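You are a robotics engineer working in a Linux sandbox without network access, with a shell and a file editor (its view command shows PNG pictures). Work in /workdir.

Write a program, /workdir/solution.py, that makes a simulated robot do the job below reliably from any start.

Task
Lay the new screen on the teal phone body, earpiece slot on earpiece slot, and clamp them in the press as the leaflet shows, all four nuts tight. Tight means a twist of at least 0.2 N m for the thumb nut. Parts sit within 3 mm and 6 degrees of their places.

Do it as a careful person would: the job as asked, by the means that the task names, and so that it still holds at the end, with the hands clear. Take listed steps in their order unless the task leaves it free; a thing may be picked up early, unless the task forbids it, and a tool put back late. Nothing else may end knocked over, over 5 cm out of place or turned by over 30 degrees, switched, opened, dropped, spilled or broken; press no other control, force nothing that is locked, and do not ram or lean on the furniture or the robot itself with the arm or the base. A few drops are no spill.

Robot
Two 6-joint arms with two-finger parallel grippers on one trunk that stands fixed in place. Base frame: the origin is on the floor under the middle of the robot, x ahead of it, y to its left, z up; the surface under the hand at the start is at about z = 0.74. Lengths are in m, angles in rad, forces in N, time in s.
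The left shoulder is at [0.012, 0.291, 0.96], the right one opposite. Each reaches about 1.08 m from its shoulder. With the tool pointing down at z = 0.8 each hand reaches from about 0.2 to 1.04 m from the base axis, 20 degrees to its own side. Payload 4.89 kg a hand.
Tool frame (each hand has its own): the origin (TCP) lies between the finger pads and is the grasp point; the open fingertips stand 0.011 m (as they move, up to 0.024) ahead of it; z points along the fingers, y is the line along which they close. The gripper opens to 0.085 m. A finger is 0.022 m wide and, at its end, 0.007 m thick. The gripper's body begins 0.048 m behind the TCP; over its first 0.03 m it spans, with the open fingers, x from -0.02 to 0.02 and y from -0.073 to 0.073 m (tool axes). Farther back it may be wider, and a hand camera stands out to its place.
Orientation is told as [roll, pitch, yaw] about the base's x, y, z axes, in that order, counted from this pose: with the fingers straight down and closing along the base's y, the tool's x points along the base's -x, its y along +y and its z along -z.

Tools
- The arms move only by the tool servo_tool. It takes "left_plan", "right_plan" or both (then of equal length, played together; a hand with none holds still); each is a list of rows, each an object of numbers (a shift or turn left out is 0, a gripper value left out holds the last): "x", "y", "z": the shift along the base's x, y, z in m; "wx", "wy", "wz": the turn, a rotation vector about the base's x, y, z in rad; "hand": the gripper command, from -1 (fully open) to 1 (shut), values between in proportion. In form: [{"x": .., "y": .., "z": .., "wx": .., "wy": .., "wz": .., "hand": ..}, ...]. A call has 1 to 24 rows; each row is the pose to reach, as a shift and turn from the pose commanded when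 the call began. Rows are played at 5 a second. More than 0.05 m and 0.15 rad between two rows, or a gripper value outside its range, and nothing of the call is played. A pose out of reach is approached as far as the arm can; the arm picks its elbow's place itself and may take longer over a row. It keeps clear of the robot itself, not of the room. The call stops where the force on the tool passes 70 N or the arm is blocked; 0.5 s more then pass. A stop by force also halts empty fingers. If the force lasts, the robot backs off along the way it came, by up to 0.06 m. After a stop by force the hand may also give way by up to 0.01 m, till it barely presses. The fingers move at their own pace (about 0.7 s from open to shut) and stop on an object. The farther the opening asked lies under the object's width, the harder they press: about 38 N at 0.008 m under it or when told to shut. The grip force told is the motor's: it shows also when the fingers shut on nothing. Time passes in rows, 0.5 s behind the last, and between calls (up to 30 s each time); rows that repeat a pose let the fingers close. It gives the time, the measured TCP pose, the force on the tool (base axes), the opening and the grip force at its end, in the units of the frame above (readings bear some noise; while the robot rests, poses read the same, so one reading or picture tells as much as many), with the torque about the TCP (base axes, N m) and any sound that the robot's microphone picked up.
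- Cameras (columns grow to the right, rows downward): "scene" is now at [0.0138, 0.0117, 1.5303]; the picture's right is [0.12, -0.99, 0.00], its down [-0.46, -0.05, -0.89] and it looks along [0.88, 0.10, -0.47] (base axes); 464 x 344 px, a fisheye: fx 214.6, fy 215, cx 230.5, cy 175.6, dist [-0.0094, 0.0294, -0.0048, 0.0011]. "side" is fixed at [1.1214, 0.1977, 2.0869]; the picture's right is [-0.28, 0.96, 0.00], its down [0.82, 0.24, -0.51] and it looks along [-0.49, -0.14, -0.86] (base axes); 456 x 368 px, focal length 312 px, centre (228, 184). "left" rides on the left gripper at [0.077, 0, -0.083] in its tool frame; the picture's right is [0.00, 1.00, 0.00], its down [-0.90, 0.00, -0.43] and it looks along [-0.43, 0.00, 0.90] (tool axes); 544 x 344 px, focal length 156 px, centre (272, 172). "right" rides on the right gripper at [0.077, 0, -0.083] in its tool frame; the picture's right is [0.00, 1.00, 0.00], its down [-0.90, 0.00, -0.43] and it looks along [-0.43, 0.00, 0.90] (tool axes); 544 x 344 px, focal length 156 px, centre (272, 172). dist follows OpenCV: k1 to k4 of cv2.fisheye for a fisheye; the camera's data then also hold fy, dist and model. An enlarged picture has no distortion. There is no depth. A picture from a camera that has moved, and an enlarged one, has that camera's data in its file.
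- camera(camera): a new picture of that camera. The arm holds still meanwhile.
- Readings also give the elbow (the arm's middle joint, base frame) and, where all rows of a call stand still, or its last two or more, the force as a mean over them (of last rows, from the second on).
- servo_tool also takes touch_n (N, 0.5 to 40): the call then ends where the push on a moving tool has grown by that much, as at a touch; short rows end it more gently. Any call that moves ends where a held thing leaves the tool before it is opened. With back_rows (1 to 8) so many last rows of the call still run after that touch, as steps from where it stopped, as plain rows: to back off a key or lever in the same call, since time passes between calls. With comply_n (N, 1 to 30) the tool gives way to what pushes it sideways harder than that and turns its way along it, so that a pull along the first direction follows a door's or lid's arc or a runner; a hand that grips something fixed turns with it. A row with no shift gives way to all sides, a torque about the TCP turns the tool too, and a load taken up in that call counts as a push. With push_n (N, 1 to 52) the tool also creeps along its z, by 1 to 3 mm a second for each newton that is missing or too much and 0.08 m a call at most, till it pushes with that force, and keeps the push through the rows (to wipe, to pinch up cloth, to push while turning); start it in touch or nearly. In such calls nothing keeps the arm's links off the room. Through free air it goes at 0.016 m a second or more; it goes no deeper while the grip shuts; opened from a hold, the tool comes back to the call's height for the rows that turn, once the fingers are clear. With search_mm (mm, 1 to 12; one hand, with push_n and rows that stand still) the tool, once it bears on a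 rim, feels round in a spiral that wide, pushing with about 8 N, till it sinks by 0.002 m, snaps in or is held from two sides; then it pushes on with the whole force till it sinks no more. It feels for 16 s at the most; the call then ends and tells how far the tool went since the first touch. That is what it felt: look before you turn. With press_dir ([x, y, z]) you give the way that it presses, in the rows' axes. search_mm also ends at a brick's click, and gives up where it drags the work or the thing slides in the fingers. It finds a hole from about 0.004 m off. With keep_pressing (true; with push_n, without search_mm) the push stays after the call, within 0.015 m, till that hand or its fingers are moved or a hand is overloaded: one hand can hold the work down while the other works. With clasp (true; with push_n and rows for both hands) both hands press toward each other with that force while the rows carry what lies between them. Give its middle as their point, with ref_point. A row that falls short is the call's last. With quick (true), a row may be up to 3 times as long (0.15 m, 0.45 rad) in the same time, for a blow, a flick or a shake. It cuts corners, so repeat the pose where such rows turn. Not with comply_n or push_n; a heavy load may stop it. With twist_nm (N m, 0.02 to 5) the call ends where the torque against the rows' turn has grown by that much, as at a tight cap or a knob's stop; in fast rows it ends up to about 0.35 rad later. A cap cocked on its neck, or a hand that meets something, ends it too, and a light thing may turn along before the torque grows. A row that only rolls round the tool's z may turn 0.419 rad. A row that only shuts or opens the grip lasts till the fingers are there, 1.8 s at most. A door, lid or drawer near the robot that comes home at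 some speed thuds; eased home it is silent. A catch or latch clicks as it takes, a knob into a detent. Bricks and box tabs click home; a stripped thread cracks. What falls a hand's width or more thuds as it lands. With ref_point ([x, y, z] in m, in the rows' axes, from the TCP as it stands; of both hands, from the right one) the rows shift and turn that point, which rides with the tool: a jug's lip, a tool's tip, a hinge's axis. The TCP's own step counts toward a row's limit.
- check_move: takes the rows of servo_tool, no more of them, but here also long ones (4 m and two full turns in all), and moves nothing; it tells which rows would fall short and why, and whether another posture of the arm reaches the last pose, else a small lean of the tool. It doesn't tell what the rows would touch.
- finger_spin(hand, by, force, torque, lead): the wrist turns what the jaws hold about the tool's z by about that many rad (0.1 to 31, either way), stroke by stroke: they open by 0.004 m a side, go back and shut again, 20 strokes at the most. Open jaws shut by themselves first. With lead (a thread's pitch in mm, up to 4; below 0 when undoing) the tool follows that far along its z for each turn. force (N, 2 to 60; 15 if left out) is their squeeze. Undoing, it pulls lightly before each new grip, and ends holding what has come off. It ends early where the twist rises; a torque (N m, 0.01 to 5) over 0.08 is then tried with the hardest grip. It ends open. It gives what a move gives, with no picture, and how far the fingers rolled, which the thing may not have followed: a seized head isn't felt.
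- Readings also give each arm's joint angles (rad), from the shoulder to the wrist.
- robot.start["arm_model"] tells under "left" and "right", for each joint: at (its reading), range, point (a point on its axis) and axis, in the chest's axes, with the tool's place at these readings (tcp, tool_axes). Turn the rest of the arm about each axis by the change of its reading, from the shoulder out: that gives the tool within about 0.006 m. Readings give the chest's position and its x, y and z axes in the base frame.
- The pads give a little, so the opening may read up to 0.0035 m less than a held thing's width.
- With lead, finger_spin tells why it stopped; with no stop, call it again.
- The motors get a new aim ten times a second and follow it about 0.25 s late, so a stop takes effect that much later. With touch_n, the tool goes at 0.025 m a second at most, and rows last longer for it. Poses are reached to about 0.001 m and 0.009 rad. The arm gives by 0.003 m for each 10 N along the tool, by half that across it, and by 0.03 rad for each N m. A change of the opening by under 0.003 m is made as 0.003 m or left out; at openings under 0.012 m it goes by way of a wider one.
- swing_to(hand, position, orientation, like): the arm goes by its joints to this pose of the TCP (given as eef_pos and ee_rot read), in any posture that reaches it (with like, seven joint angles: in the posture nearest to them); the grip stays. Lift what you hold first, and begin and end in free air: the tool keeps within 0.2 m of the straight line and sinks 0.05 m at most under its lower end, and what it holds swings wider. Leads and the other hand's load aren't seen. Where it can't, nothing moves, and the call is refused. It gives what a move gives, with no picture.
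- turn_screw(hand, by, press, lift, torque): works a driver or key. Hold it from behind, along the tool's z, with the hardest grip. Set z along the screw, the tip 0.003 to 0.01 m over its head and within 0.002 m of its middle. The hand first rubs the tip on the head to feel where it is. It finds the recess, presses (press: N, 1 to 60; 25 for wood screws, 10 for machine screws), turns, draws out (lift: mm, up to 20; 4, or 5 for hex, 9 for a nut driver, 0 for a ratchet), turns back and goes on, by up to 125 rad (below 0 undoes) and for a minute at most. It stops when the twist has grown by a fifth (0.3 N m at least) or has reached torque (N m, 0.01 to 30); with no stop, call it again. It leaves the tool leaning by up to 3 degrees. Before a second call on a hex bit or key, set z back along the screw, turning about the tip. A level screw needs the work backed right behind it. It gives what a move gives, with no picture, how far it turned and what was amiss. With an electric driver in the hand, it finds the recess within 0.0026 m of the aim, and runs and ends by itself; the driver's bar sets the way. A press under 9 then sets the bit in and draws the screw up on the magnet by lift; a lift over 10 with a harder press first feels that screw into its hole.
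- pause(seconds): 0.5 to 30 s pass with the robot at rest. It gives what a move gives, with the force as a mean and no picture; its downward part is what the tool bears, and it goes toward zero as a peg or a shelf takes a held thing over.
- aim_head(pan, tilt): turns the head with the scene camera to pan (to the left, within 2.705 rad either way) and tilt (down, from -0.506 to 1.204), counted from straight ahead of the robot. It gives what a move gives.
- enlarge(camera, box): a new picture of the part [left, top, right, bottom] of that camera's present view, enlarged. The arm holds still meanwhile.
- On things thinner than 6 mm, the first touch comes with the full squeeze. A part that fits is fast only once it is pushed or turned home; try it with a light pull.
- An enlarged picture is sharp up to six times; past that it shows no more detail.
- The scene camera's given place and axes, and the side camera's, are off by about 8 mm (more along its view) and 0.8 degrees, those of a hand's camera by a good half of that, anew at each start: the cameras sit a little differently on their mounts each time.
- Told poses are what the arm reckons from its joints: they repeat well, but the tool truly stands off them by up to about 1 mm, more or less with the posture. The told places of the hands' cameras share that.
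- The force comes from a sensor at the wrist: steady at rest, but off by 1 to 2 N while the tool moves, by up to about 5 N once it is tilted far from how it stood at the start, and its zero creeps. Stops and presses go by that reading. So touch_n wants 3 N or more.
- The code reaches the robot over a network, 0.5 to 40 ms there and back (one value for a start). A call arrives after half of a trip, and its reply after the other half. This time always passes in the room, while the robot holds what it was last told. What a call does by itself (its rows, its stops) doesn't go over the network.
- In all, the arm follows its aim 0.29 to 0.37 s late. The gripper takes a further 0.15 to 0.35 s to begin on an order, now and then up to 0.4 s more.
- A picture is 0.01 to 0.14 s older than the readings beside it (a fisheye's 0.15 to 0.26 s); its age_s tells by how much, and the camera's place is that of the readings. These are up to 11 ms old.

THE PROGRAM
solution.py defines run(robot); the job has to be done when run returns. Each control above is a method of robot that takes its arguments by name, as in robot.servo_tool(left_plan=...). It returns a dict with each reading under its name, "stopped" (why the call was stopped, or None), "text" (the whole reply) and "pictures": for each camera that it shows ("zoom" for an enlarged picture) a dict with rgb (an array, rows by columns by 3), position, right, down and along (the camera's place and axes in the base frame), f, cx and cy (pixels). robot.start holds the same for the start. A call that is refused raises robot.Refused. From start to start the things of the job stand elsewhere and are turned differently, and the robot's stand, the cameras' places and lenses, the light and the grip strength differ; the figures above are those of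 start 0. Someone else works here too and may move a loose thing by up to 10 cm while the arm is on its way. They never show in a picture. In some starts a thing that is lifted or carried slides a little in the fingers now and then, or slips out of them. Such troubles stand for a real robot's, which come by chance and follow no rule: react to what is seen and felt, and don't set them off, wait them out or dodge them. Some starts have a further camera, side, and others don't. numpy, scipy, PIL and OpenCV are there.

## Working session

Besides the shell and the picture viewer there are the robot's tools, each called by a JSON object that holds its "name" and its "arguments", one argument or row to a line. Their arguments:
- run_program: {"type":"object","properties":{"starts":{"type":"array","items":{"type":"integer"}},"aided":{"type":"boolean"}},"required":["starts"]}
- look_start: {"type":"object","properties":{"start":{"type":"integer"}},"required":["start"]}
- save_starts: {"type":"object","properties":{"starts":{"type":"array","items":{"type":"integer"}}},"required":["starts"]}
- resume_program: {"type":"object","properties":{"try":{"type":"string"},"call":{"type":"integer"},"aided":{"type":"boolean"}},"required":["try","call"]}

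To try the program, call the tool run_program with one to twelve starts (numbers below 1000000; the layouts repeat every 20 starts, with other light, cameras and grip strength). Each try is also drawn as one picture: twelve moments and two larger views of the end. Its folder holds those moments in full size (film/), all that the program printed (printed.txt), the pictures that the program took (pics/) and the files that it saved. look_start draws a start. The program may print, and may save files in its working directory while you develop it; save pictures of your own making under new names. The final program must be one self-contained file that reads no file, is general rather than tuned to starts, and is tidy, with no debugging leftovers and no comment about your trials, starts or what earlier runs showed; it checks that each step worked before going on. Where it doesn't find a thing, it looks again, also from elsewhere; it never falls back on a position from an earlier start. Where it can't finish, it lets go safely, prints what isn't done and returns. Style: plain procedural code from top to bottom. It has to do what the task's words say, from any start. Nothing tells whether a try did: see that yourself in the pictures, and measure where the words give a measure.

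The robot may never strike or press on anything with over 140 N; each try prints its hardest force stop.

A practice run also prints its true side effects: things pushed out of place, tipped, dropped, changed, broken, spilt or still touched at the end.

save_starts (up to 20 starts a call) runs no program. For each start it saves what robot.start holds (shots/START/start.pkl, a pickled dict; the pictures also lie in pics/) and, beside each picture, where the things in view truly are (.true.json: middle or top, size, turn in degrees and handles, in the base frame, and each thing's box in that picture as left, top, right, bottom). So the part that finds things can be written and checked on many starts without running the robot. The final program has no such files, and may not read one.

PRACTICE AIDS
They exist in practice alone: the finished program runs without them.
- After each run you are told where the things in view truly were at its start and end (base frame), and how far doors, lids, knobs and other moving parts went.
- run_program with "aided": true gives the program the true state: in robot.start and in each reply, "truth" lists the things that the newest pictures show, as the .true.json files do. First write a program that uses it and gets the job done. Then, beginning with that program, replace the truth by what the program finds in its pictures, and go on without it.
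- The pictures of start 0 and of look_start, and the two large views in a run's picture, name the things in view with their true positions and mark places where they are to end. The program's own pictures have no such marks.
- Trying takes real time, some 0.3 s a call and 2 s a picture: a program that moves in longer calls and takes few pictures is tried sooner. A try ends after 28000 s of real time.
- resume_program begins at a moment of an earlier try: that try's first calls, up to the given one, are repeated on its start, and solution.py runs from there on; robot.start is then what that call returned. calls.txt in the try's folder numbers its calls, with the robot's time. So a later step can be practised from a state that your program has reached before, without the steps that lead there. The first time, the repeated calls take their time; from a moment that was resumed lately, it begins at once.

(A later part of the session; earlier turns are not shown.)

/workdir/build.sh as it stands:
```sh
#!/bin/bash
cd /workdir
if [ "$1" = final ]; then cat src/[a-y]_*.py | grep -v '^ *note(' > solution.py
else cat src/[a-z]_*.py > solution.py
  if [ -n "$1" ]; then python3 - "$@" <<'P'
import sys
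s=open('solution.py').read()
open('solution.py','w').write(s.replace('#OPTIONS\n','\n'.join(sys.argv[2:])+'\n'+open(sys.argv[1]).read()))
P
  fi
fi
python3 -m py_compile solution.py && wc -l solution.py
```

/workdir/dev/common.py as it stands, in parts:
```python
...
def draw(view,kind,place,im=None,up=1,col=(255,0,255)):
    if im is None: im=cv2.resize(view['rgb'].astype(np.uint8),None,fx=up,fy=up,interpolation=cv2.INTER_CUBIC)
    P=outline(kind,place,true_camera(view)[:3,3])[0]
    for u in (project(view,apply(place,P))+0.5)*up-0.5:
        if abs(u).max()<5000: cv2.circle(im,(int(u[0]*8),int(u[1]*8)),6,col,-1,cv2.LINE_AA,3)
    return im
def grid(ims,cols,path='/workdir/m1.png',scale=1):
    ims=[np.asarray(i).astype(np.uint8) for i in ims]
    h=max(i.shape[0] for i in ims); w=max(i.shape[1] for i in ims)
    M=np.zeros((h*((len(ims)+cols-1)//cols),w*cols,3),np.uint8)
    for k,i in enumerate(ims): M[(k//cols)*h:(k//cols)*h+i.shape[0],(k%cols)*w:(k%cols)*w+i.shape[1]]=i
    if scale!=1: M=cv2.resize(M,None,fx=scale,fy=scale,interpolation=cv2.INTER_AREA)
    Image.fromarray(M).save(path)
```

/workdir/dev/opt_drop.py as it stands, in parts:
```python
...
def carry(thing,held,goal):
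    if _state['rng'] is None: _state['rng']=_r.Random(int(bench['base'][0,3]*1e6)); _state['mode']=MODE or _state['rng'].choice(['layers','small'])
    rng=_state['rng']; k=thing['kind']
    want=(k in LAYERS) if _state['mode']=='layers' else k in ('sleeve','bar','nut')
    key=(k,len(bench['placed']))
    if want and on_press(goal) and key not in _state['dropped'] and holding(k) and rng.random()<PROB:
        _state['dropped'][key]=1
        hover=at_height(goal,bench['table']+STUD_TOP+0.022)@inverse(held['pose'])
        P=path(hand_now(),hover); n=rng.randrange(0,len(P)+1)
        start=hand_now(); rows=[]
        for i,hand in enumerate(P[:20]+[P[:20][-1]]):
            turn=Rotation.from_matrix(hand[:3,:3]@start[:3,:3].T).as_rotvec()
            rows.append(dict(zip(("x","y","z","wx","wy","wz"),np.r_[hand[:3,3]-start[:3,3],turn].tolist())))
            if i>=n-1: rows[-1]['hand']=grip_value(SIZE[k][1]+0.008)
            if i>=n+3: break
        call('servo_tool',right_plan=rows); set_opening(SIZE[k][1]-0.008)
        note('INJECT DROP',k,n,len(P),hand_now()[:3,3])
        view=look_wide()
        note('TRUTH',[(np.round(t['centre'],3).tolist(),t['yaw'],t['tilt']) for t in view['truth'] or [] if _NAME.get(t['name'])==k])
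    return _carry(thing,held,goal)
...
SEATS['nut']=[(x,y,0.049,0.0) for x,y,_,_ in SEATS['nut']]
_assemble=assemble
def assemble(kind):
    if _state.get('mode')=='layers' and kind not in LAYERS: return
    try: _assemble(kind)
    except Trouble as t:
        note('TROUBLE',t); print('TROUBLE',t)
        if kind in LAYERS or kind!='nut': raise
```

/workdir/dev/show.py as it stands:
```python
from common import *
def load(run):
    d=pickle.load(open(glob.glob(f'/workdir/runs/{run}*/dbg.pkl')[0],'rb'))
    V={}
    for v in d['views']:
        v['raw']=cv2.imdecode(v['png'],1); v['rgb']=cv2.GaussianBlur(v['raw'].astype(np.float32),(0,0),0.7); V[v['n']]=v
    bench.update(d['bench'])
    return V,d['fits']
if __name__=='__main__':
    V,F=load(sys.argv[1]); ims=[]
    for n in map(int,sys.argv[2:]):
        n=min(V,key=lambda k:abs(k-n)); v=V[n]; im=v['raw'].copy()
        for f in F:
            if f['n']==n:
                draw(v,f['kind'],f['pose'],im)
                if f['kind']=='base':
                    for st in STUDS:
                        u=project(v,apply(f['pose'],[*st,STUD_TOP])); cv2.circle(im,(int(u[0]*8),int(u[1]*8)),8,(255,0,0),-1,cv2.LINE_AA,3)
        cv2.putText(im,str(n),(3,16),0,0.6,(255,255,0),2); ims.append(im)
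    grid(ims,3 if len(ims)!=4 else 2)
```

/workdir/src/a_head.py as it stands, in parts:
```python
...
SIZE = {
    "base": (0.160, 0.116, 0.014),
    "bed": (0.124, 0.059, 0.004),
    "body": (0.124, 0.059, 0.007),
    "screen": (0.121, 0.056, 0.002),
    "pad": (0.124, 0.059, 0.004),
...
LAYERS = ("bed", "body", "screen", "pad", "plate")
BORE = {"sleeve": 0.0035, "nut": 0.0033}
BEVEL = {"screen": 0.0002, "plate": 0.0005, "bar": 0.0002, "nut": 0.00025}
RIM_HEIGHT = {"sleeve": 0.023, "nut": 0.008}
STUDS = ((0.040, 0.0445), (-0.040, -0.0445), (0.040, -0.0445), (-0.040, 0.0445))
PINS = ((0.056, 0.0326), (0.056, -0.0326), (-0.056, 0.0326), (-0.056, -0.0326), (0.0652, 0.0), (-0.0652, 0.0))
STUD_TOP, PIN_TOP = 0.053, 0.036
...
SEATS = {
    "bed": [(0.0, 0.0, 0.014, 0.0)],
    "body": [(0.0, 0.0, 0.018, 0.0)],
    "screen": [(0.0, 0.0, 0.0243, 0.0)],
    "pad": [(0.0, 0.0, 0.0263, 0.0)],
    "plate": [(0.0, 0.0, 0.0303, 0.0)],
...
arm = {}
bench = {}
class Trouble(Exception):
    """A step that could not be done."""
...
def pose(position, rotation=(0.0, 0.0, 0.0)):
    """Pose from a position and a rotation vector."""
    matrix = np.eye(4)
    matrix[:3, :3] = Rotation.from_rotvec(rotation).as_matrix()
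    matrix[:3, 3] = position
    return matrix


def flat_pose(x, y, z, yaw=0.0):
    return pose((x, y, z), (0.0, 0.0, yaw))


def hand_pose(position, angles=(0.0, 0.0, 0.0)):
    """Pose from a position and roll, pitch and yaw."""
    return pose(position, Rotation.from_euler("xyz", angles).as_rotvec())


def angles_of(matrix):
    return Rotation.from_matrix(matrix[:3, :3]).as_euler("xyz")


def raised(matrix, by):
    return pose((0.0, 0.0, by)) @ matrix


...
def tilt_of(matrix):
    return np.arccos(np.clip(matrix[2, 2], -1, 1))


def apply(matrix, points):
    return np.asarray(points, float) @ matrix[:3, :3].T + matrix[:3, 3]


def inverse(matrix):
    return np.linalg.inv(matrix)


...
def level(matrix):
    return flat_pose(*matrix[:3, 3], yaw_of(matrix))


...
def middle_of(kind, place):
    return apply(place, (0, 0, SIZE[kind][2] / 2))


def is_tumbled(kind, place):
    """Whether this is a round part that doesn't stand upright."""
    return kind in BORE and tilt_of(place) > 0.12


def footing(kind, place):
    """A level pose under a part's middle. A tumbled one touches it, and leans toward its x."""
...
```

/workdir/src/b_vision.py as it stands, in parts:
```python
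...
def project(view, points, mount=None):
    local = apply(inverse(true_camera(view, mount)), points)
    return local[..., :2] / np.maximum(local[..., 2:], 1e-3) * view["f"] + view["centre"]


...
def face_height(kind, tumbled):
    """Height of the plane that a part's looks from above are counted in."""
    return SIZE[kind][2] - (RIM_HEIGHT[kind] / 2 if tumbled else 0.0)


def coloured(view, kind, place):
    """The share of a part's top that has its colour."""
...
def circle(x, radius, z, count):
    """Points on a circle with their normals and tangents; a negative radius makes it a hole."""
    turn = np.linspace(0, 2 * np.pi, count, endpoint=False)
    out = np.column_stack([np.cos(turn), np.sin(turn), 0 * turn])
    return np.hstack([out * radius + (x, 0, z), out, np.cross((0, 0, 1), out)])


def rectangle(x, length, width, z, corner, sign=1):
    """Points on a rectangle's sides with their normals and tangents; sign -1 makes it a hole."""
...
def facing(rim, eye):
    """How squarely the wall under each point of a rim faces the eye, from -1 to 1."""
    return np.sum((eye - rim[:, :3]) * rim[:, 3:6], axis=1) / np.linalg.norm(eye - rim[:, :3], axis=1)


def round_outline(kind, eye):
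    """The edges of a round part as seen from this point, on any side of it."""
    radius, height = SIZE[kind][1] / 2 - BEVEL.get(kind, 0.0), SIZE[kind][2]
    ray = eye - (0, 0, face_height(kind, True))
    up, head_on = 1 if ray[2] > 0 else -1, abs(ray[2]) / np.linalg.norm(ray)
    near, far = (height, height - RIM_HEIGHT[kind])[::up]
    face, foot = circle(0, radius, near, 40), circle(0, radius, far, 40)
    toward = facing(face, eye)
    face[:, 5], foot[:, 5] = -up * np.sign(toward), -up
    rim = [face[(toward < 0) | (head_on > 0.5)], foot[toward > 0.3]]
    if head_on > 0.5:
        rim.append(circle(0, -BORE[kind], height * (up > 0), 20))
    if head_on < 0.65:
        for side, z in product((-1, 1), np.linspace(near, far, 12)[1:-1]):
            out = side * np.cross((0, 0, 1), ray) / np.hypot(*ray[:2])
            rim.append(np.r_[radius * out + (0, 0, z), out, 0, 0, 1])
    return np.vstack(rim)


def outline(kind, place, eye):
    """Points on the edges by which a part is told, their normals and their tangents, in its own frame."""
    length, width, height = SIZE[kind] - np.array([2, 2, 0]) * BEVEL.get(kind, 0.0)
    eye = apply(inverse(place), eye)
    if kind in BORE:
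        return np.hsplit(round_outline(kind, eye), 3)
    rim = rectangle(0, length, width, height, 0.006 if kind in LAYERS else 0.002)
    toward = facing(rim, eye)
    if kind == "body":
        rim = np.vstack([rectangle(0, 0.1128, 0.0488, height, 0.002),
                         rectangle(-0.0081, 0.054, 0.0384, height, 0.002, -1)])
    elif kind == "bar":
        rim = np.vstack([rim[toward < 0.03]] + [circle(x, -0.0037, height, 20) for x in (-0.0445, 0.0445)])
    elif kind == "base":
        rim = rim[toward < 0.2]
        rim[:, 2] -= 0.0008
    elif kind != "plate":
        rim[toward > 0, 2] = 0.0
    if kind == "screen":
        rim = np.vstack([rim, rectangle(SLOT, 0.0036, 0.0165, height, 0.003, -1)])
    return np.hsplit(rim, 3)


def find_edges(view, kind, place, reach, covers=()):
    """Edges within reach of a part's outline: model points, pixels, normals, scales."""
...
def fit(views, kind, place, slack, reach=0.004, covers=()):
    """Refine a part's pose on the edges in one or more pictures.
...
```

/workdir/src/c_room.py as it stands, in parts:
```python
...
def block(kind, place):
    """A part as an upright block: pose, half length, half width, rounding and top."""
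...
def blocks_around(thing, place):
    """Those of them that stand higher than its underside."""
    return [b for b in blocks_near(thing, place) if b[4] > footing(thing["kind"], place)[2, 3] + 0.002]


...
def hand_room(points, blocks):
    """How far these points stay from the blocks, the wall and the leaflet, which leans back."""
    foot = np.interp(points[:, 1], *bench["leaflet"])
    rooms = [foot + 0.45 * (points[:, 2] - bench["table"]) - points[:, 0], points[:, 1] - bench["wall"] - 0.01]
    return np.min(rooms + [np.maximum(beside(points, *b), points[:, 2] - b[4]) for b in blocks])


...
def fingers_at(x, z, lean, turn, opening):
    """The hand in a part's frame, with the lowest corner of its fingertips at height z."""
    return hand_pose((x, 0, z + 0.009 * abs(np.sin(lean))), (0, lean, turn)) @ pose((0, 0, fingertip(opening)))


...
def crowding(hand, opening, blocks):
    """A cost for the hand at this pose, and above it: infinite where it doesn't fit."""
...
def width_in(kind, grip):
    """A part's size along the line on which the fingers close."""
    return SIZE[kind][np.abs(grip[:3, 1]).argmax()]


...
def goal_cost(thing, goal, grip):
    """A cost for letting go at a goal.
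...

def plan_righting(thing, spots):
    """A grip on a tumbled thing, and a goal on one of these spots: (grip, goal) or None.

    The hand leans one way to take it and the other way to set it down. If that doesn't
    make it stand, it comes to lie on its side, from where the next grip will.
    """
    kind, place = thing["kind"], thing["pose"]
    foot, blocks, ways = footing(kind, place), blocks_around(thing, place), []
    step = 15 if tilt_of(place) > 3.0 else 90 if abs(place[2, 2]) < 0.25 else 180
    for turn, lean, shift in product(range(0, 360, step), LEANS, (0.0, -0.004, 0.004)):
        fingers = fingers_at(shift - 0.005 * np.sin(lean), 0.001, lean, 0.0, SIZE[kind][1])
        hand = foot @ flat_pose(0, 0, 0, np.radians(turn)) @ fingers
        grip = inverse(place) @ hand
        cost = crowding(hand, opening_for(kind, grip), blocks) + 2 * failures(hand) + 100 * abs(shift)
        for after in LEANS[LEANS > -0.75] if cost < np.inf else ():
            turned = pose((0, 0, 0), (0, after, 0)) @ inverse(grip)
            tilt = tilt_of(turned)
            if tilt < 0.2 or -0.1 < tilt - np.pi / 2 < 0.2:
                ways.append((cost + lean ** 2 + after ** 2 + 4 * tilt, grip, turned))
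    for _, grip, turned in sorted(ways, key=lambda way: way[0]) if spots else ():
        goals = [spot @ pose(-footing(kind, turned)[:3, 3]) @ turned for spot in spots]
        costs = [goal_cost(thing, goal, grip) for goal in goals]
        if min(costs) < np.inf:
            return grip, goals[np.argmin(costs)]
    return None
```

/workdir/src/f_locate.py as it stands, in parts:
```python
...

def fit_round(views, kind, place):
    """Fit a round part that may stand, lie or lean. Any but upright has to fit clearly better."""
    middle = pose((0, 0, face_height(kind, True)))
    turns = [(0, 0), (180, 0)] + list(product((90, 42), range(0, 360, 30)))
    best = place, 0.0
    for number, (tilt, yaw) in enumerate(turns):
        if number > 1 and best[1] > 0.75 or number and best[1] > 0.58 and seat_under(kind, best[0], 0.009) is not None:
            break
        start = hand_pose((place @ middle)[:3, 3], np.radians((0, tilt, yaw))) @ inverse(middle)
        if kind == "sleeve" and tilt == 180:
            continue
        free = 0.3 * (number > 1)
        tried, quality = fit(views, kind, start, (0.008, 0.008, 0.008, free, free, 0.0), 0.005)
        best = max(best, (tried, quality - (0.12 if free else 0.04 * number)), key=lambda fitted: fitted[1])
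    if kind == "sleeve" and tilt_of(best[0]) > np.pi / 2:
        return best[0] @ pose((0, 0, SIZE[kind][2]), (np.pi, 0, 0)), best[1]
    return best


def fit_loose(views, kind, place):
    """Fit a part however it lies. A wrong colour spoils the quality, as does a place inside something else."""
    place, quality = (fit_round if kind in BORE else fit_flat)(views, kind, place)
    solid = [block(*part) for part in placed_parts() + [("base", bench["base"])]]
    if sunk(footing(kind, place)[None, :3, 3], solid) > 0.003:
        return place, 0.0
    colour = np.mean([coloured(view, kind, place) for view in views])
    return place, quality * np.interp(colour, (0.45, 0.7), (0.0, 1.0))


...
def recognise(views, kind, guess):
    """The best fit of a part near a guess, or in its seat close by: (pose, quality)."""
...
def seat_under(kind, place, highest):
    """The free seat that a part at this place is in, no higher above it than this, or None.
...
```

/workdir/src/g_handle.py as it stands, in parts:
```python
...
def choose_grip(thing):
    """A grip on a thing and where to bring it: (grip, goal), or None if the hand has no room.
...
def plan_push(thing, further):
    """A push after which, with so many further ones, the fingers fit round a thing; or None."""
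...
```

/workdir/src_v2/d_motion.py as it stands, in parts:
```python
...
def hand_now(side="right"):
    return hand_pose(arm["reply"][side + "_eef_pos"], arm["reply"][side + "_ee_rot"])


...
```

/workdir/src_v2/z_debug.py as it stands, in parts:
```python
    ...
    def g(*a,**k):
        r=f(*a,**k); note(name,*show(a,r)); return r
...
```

```bash
cd /workdir; cat > dev/sub.py <<'E'
def sub(path, pairs):
    s=open(path).read()
    for a,b in pairs:
        if isinstance(a,tuple):
            i=s.index(a[0]); j=s.index(a[1],i) if a[1] else len(s); s=s[:i]+b+s[j:]
        else:
            assert s.count(a)==1,(path,a,s.count(a))
            s=s.replace(a,b)
    open(path,'w').write(s)
E
python3 - <<'E'
exec(open('dev/sub.py').read())
sub('src/a_head.py',[('''RIM_HEIGHT = {"sleeve": 0.023, "nut": 0.008}
''','''RIM_HEIGHT = {"sleeve": 0.023, "nut": 0.008}
COLLAR_RADIUS = 0.0068
''')])
sub('src/b_vision.py',[(('def round_outline','def outline('),'''def drum(radius, low, high, eye):
    """The edges of an upright cylinder as seen from this point, on any side of it."""
    ray = eye - (0, 0, (low + high) / 2)
    up, head_on = 1 if ray[2] > 0 else -1, abs(ray[2]) / np.linalg.norm(ray)
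    face, foot = (circle(0, radius, z, 40) for z in (high, low)[::up])
    toward = facing(face, eye)
    face[:, 5], foot[:, 5] = -up * np.sign(toward), -up
    rim = [face[(toward < 0) | (head_on > 0.5)], foot[toward > 0.3]]
    for side, z in product((-1, 1), np.arange(low + 0.001, high, 0.0015)) if head_on < 0.65 else ():
        out = side * np.cross((0, 0, 1), ray) / np.hypot(*ray[:2])
        rim.append(np.r_[radius * out + (0, 0, z), out, 0, 0, 1])
    return np.vstack(rim)


def not_behind(rim, radius, low, high, eye):
    """The points of a rim that such a cylinder doesn't hide."""
    rays = (eye - rim[:, :3]) / np.linalg.norm(eye - rim[:, :3], axis=1, keepdims=True)
    way = rim[:, None, :3] + np.arange(0, 0.03, 0.001)[:, None] * rays[:, None]
    inside = (np.hypot(way[..., 0], way[..., 1]) < radius) & (way[..., 2] > low) & (way[..., 2] < high)
    return rim[~inside.any(axis=1)]


def round_outline(kind, eye):
    """The edges of a sleeve, or of a nut with the collar under its head."""
    height = SIZE[kind][2]
    barrel = SIZE[kind][1] / 2 - BEVEL.get(kind, 0.0), height - RIM_HEIGHT[kind], height
    rim = [drum(*barrel, eye)]
    if kind == "nut":
        collar = COLLAR_RADIUS, 0.0, barrel[1]
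        rim = [not_behind(rim[0], *collar, eye), not_behind(drum(*collar, eye), *barrel, eye)]
    if abs(eye[2]) > 0.5 * np.linalg.norm(eye):
        rim.append(circle(0, -BORE[kind], height * (eye[2] > 0), 20))
    return np.vstack(rim)


''')])
E
cat > dev/t_one.py <<'E'
# draw recognise() on given looks: run n kind ...
from show import *
def note(*a): pass
ims=[]; a=sys.argv[1:]; last=None
for run,n,k in zip(a[::3],a[1::3],a[2::3]):
    if run!=last: V,F=load(run); last=run
    f=min((f for f in F if len(f.get('ns',[]))==2),key=lambda f:abs(f['ns'][-1]-int(n))); views=[V[i] for i in f['ns']]
    b=[g for g in F if g['kind']=='base' and g['n']<=f['n']+1 and g['q']>0.6]; bench['base']=level(b[-1]['pose']); bench['base'][2,3]=bench['table']; bench['placed']=[]
    p,q=recognise(views,k,f['guess'] if 'lying' not in f['kind'] else level(f['guess'])); print(run,n,round(q,2),np.degrees(tilt_of(p)).round(),[round(coloured(v,k,p),2) for v in views])
    for v in views:
        im=draw(v,k,p,None,3); e=find_edges(v,k,p,0.0006)
        for u in (e[1]+0.5)*3-0.5: cv2.circle(im,(int(u[0]*8),int(u[1]*8)),8,(0,255,255),-1,cv2.LINE_AA,3)
        c=np.clip((project(v,middle_of(k,p))*3).astype(int),200,np.array(im.shape[1::-1])-200); ims.append(im[c[1]-200:c[1]+200,c[0]-200:c[0]+200])
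grid(ims,4)
E
cd dev; python3 t_rec.py 024_start83,024_start86 nut v; python3 t_one.py 024_start83 466 nut 024_start83 532 nut 024_start86 577 nut 024_start86 555 nut
```

```text
024_start83 454 nut d0 20 tilt 33 -> q 0.78 e [-0.3  0.2  0.3] tilt 32 4.1s ok
024_start83 466 nut d0 7 tilt 90 -> q 0.43 e [-0.6 -1.1  2.2] tilt 80 3.1s miss
024_start83 532 nut d0 2 tilt 180 -> q 0.83 e [-0.6  0.1  0.9] tilt 180 0.3s ok
024_start83 546 nut d0 17 tilt 90 -> q 0.53 e [-0.8  0.   1.9] tilt 88 3.3s miss
024_start83 561 nut d0 20 tilt 90 -> q 0.00 e [ -7.8 -10.8  18.6] tilt 79 3.5s miss
024_start83 660 nut d0 2 tilt 180 -> q 0.86 e [-0.7  0.3  1.8] tilt 180 0.1s ok
024_start83 684 nut d0 17 tilt 90 -> q 0.50 e [-0.6 -0.4  1. ] tilt 87 3.5s miss
024_start83 699 nut d0 21 tilt 90 -> q 0.00 e [-10.3 -10.1  13.7] tilt 83 3.5s miss
024_start83 757 nut d0 2 tilt 180 -> q 0.85 e [-0.3  0.4  0.5] tilt 180 0.1s ok
024_start83 771 nut d0 14 tilt 90 -> q 0.65 e [-0.8 -0.8  2.8] tilt 83 3.5s ok
024_start83 786 nut d0 19 tilt 90 -> q 0.37 e [-4.  -2.5  9.1] tilt 180 3.7s miss
024_start83 848 nut d0 17 tilt 90 -> q 0.48 e [-0.6 -0.5 -0.4] tilt 90 3.5s miss
024_start83 863 nut d0 21 tilt 90 -> q 0.41 e [-2.8 -0.2  9.6] tilt 82 3.4s miss
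024_start83 887 nut d0 17 tilt 90 -> q 0.57 e [-1.  -0.1  1.9] tilt 89 3.9s miss
024_start86 541 nut d0 67 tilt 42 -> q 0.00 e [65.9 21.   3.2] tilt 0 1.5s miss
024_start86 555 nut d0 3 tilt 42 -> q 0.82 e [ 0.9  0.3 -0.5] tilt 40 4.3s ok
024_start86 567 nut d0 1 tilt 42 -> q 0.77 e [-0.3  0.3  0.4] tilt 40 4.3s ok
024_start86 577 nut d0 9 tilt 90 -> q 0.57 e [0.  0.2 0.1] tilt 91 3.5s miss
024_start86 614 nut d0 11 tilt 90 -> q 0.63 e [-0.   0.3  0.3] tilt 89 3.6s ok
39 looks; tilted 19 found 22 mean q 0.8766779216275592 time 1.9333123977367694 5.2719886302948
024_start83 466 0.43 80.0 [np.float32(0.99), np.float32(1.0)]
024_start83 532 0.83 180.0 [np.float32(0.73), np.float32(0.74)]
024_start86 577 0.57 91.0 [np.float32(1.0), np.float32(0.84)]
024_start86 555 0.82 40.0 [np.float32(0.79), np.float32(0.78)]
```

View /workdir/m1.png

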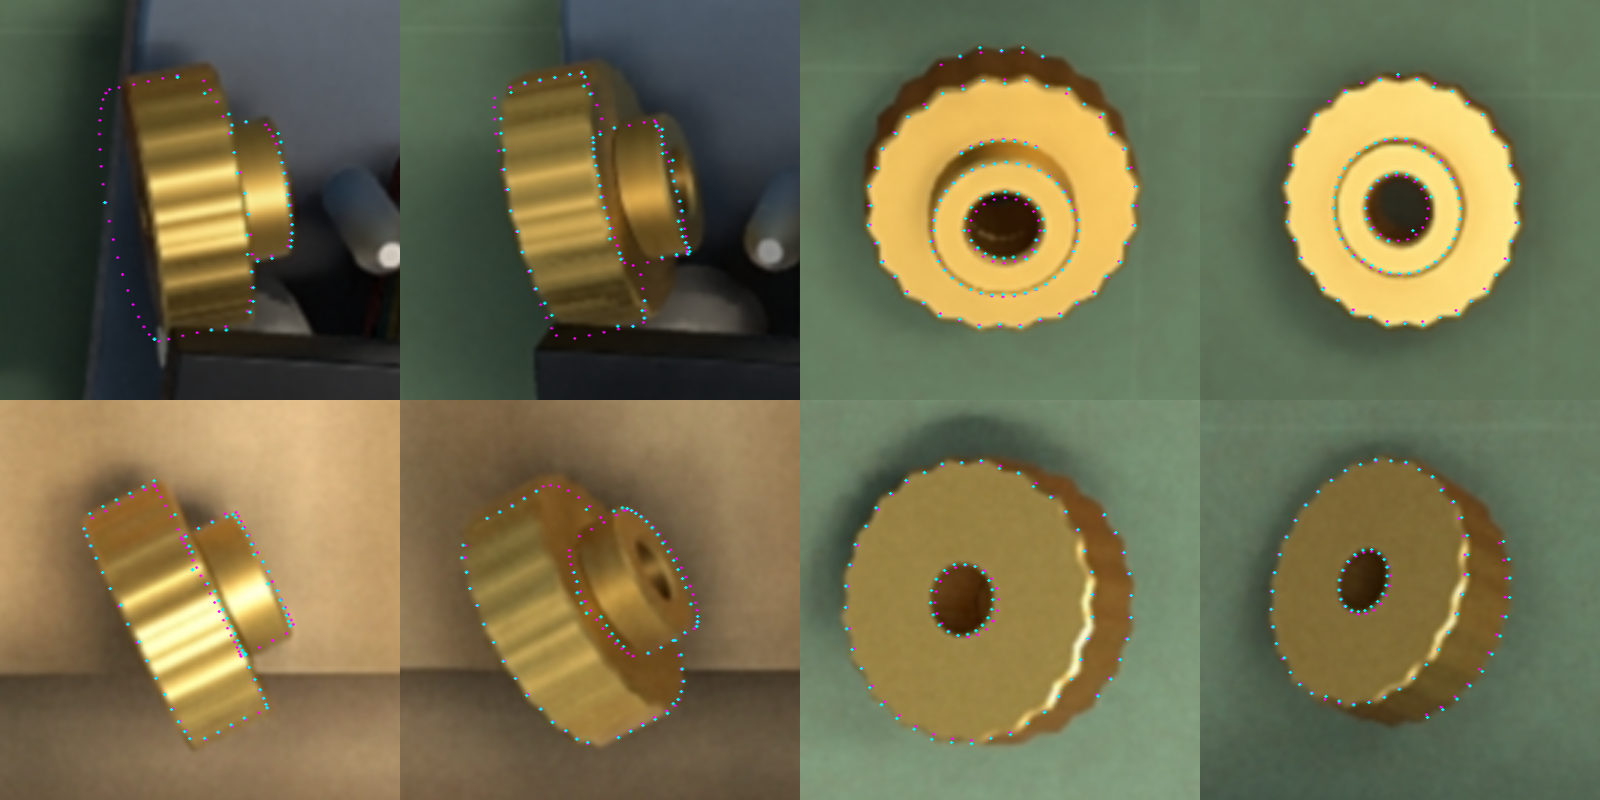

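```bash
cd /workdir; python3 - <<'E'
exec(open('dev/sub.py').read())
sub('src/b_vision.py',[('''        rim = [not_behind(rim[0], *collar, eye), not_behind(drum(*collar, eye), *barrel, eye)]
''','''        end = not_behind(drum(*collar, eye), *barrel, eye)
        rim = [not_behind(rim[0], *collar, eye), end[end[:, 2] < barrel[1]]]
''')])
sub('src/f_locate.py',[(('def fit_round','def fit_loose'),'''def fit_round(views, kind, place):
    """Fit a round part that may stand, lean, lie or be upside down. Any but upright has to fit clearly better."""
    middle = pose((0, 0, face_height(kind, True)))

    def fit_from(tilt, yaw):
        start = hand_pose((place @ middle)[:3, 3], np.radians((0, tilt, yaw))) @ inverse(middle)
        slack = (0.008, 0.008, 0.008, 0.3, 0.3, 0.0) if tilt % 180 else (0.008, 0.008, 0.008, 0.0, 0.0, 0.0)
        fitted, quality = fit(views, kind, start, slack, 0.005)
        if tilt % 180 and quality > 0.3:
            fitted, quality = fit(views, kind, fitted, slack, 0.003)
        return fitted, quality - (0.0 if tilt == 0 else 0.05 if kind == "nut" else 0.12)

    best = fit_from(0, 0)
    if best[1] > 0.58 and seat_under(kind, best[0], 0.009) is not None:
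        return best
    for tilt, yaw in [(180, 0)] * (kind == "nut") + list(product((90, 42), range(0, 360, 30))):
        if tilt == 180 or best[1] < 0.75:
            best = max(best, fit_from(tilt, yaw), key=lambda fitted: fitted[1])
    if kind == "sleeve" and tilt_of(best[0]) > np.pi / 2:
        return best[0] @ pose((0, 0, SIZE[kind][2]), (np.pi, 0, 0)), best[1]
    return best


''')])
E
cd dev; python3 t_rec.py 024_start83,024_start86 nut v; python3 t_rec.py 020 nut,sleeve
```

```text
024_start83 454 nut d0 20 tilt 33 -> q 0.88 e [-0.4  0.2  0.2] tilt 32 5.1s ok
024_start83 466 nut d0 7 tilt 90 -> q 0.48 e [-0.6 -1.3  2.2] tilt 79 5.7s miss
024_start83 532 nut d0 2 tilt 180 -> q 0.81 e [-0.6  0.1  0.7] tilt 180 0.3s ok
024_start83 546 nut d0 17 tilt 90 -> q 0.61 e [-0.8  0.1  2. ] tilt 88 5.1s ok
024_start83 561 nut d0 20 tilt 90 -> q 0.00 e [ -4.6 -12.5  16. ] tilt 96 4.7s miss
024_start83 660 nut d0 2 tilt 180 -> q 0.83 e [-0.7  0.3  1.8] tilt 180 0.3s ok
024_start83 684 nut d0 17 tilt 90 -> q 0.64 e [-0.8 -0.3  2. ] tilt 87 5.0s ok
024_start83 699 nut d0 21 tilt 90 -> q 0.37 e [-2.  -5.1 11.4] tilt 64 4.2s miss
024_start83 757 nut d0 2 tilt 180 -> q 0.84 e [-0.3  0.4  0.5] tilt 180 0.3s ok
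024_start83 771 nut d0 14 tilt 90 -> q 0.69 e [-0.8 -0.8  2.8] tilt 83 5.1s ok
024_start83 786 nut d0 19 tilt 90 -> q 0.28 e [-0.7 -6.6  4.6] tilt 95 4.2s miss
024_start83 848 nut d0 17 tilt 90 -> q 0.60 e [-0.5 -0.6 -0.1] tilt 89 5.1s ok
024_start83 863 nut d0 21 tilt 90 -> q 0.47 e [-2.8 -0.3  9.6] tilt 83 4.4s miss
024_start83 887 nut d0 17 tilt 90 -> q 0.64 e [-1.  -0.   2.3] tilt 89 4.6s ok
024_start86 541 nut d0 67 tilt 42 -> q 0.00 e [67.1 16.7 15. ] tilt 100 1.5s miss
024_start86 555 nut d0 3 tilt 42 -> q 0.87 e [ 0.8  0.2 -0.5] tilt 39 2.1s ok
024_start86 567 nut d0 1 tilt 42 -> q 0.84 e [-0.3  0.3  0.4] tilt 40 6.9s ok
024_start86 577 nut d0 9 tilt 90 -> q 0.72 e [0.1 0.1 0.1] tilt 90 5.5s ok
024_start86 614 nut d0 11 tilt 90 -> q 0.75 e [-0.   0.3  0.4] tilt 89 5.8s ok
39 looks; tilted 19 found 27 mean q 0.845474861559646 time 2.49496360314198 6.894914150238037
81 looks; tilted 0 found 81 mean q 0.9288109207548773 time 0.6255068749557307 7.987317800521851
```

```bash
cd /workdir; cat > dev/t_right.py <<'E'
from show import *
def note(*a): pass
rng=np.random.default_rng(0)
for run in sys.argv[1:]:
    V,F=load(run); del V; base=bench['base']; bench['failed']=[]
    bench['placed']=[(k,flat_pose(*s)) for k in LAYERS for s in SEATS[k]]; bench['loose']=[]
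    for kind,tilt in (('sleeve',90),('nut',180),('nut',90),('nut',42)):
        out=[]; t0=time.time()
        for i in range(12):
            while True:
                p=hand_pose((*(base[:2,3]+rng.uniform((-0.22,-0.28),(0.13,0.25))),0.74),np.radians((0,tilt,rng.uniform(0,360))))@flat_pose(0,0,0,rng.uniform(0,6))
                p=raised(p,bench['table']-footing(kind,p)[2,3]); th={'kind':kind,'pose':p}
                own=block(kind,p)
                if hand_room(apply(own[0],rectangle(0,2*own[1],2*own[2],0,0.001)[:,:3]),blocks_around(th,p))>0: break
            bench['loose']=[th]; steps=''
            for k in range(4):
                if not is_tumbled(kind,th['pose']): break
                plan=choose_grip(th)
                if plan is None:
                    pl=plan_push(th,0) or plan_push(th,1)
                    if pl is None: steps+='X'; break
                    steps+='p'; th['pose']=pl[2]; continue
                g,goal=plan; tl=np.degrees(tilt_of(goal))
                steps+=('e' if width_in(kind,g)!=SIZE[kind][1] else '')+f"[{np.degrees(angles_of(th['pose']@g))[1]:.0f}>{np.degrees(angles_of(goal@g))[1]:.0f}:{tl:.0f}]"
                f=footing(kind,goal)
                th['pose']=flat_pose(*f[:3,3]) if tl<20 else f@pose((0,0,SIZE[kind][1]/2),(0,np.pi/2,0))@pose((0,0,-SIZE[kind][2]/2))
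            out.append(steps)
        print(run[-2:],kind,tilt,f"{(time.time()-t0)/12:.1f}s",' '.join(out))
E
cd dev; python3 t_right.py 024_start83 020_start40
```

```text
83 sleeve 90 1.2s [-16>-16:90][-40>48:2] [-16>-16:90][48>-40:2] e[0>0:90][48>-40:2] e[0>0:90][48>-40:2] [-32>48:10] [48>-40:2] [48>-40:2] [40>-40:10] [48>-40:2] [48>-40:2] [48>-40:2] [-16>-16:90][48>-40:2]
83 nut 180 2.2s [48>-40:92][48>-40:2] [48>-40:92][48>-40:2] [48>-40:92][48>-40:2] [48>-40:92][48>-40:2] [48>-40:92][48>-40:2] [48>-40:92][48>-40:2] [48>-40:92][48>-40:2] [48>-40:92][48>-40:2] [48>-40:92][48>-40:2] [48>-40:92][48>-40:2] [48>-40:92][48>-40:2] [48>-40:92][48>-40:2]
83 nut 90 1.0s X [40>-40:10] [48>-40:2] [-32>48:10] e[-8>0:90][48>-40:2] [-32>48:10] [48>-40:2] [48>-40:2] [40>-40:10] [48>-40:2] [48>48:90][-40>48:2] [48>-40:2]
83 nut 42 1.6s [-16>24:2] [32>-16:90][-40>48:2] [24>-16:2] [-16>24:2] X [24>-16:2] [48>8:2] [16>-24:2] [8>-32:2] [8>-32:2] [-16>24:2] [-16>24:2]
40 sleeve 90 1.5s e[-8>0:90]e[0>0:90]e[0>0:90]e[0>0:90] [48>-40:2] [-8>-8:90][-40>48:2] [48>-40:2] [-32>48:10] [48>-40:2] [48>-40:2] [48>-40:2] [48>-40:2] e[0>0:90]e[0>0:90]e[0>0:90]e[0>0:90] e[-8>0:90]e[0>0:90]e[0>0:90]e[0>0:90] [-32>48:10]
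40 nut 180 3.4s [48>-40:92][0>0:90][0>0:90][0>0:90] [-32>48:100][48>-40:2] [48>-40:92][0>0:90][0>0:90][0>0:90] [48>-40:92][0>0:90][0>0:90][0>0:90] [-32>48:100][48>-40:2] [48>-40:92][0>0:90][0>0:90][0>0:90] [48>-40:92][0>0:90][0>0:90][0>0:90] [48>-40:92][0>0:90][0>0:90][0>0:90] [48>-40:92][0>0:90][0>0:90][0>0:90] [48>-40:92][0>0:90][0>0:90][0>0:90] [48>-40:92][0>0:90][0>0:90][0>0:90] [48>-40:92][0>0:90][0>0:90][0>0:90]
40 nut 90 1.2s [40>-40:10] e[32>0:90]e[0>0:90]e[0>0:90]e[0>0:90] [-32>48:10] [48>-40:2] [48>-40:2] e[-8>0:90][48>-40:2] [48>-40:2] e[-8>0:90]e[0>0:90]e[0>0:90]e[0>0:90] [48>-40:2] [48>-40:2] [48>-40:2] [48>-40:2]
40 nut 42 2.3s [16>48:10] [-16>24:2] [8>48:2] [-16>24:2] pp[-32>8:2] [8>-32:2] [-16>24:2] p[0>40:2] [24>-16:2] [24>-16:2] [-16>24:2] [24>-16:2]
```

```bash
cd /workdir; python3 - <<'E'
exec(open('dev/sub.py').read())
sub('src/c_room.py',[('''        costs = [goal_cost(thing, goal, grip) for goal in goals]
''','''        costs = [goal_cost(thing, goal, grip) + next_grip_cost(kind, goal) for goal in goals]
'''),
('''def plan_righting(''','''def next_grip_cost(kind, place):
    """A cost for the leaning grip that a round part needs to be stood up from here."""
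    if tilt_of(place) < 1.0:
        return 0.0
    return min(crowding(footing(kind, place) @ fingers_at(0.0, 0.001, lean, turn, SIZE[kind][1]), 0.03, [])
               for lean, turn in np.radians([(48, 0), (-32, 180)]))


def plan_righting(''')])
sub('dev/opt_drop.py',[("n=rng.randrange(0,len(P)+1)","n=0 if rng.random()<0.5 else rng.randrange(0,min(len(P),10)+1)"),
("""        start=hand_now(); rows=[]
""","""        start=hand_now(); rows=[]
        if n==0: P=[start]*3
"""),
("""_assemble=assemble
""","""_locate=locate
def locate(thing,misses):
    if misses>7 or arm['reply']['t']>1500: raise Trouble('test limit')
    return _locate(thing,misses)
_assemble=assemble
"""),
("        if kind in LAYERS or kind!='nut': raise","        raise")])
E
cd dev; python3 t_right.py 020_start40; cd ..; ./build.sh dev/opt_drop.py "MODE='small'" "PROB=0.7"
```

```text
40 sleeve 90 0.9s [-32>48:10] e[-8>0:90][48>-40:2] [-32>48:10] [48>-40:2] [40>-40:10] [-32>48:10] [48>-40:2] [48>-40:2] [48>-40:2] [48>-40:2] X [40>-40:10]
40 nut 180 2.0s [48>-40:92][48>-40:2] [48>-40:92][48>-40:2] [48>-40:92][48>-40:2] [48>-40:92][48>-40:2] [-32>48:100][48>-40:2] [48>-40:92][48>-40:2] [48>-40:92][48>-40:2] [48>-40:92][48>-40:2] [48>-40:92][48>-40:2] [-32>48:100][48>-40:2] [40>-40:100][48>-40:2] [48>-40:92][48>-40:2]
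40 nut 90 1.3s [-32>48:10] [-16>-16:90][48>-40:2] [48>-40:2] [0>0:90][48>-40:2] e[-8>0:90][48>-40:2] [48>-40:2] [-8>-8:90][48>-40:2] e[-16>0:90][48>-40:2] X [40>-40:10] [48>-40:2] X
40 nut 42 0.9s [32>-16:90][-40>48:2] [-16>24:2] [-16>24:2] [16>-24:2] p[16>48:10] [24>-16:2] [-24>24:90][48>-40:2] [-16>24:2] [0>40:2] [8>48:2] [-16>24:2] [24>-16:2]
1707 solution.py
```

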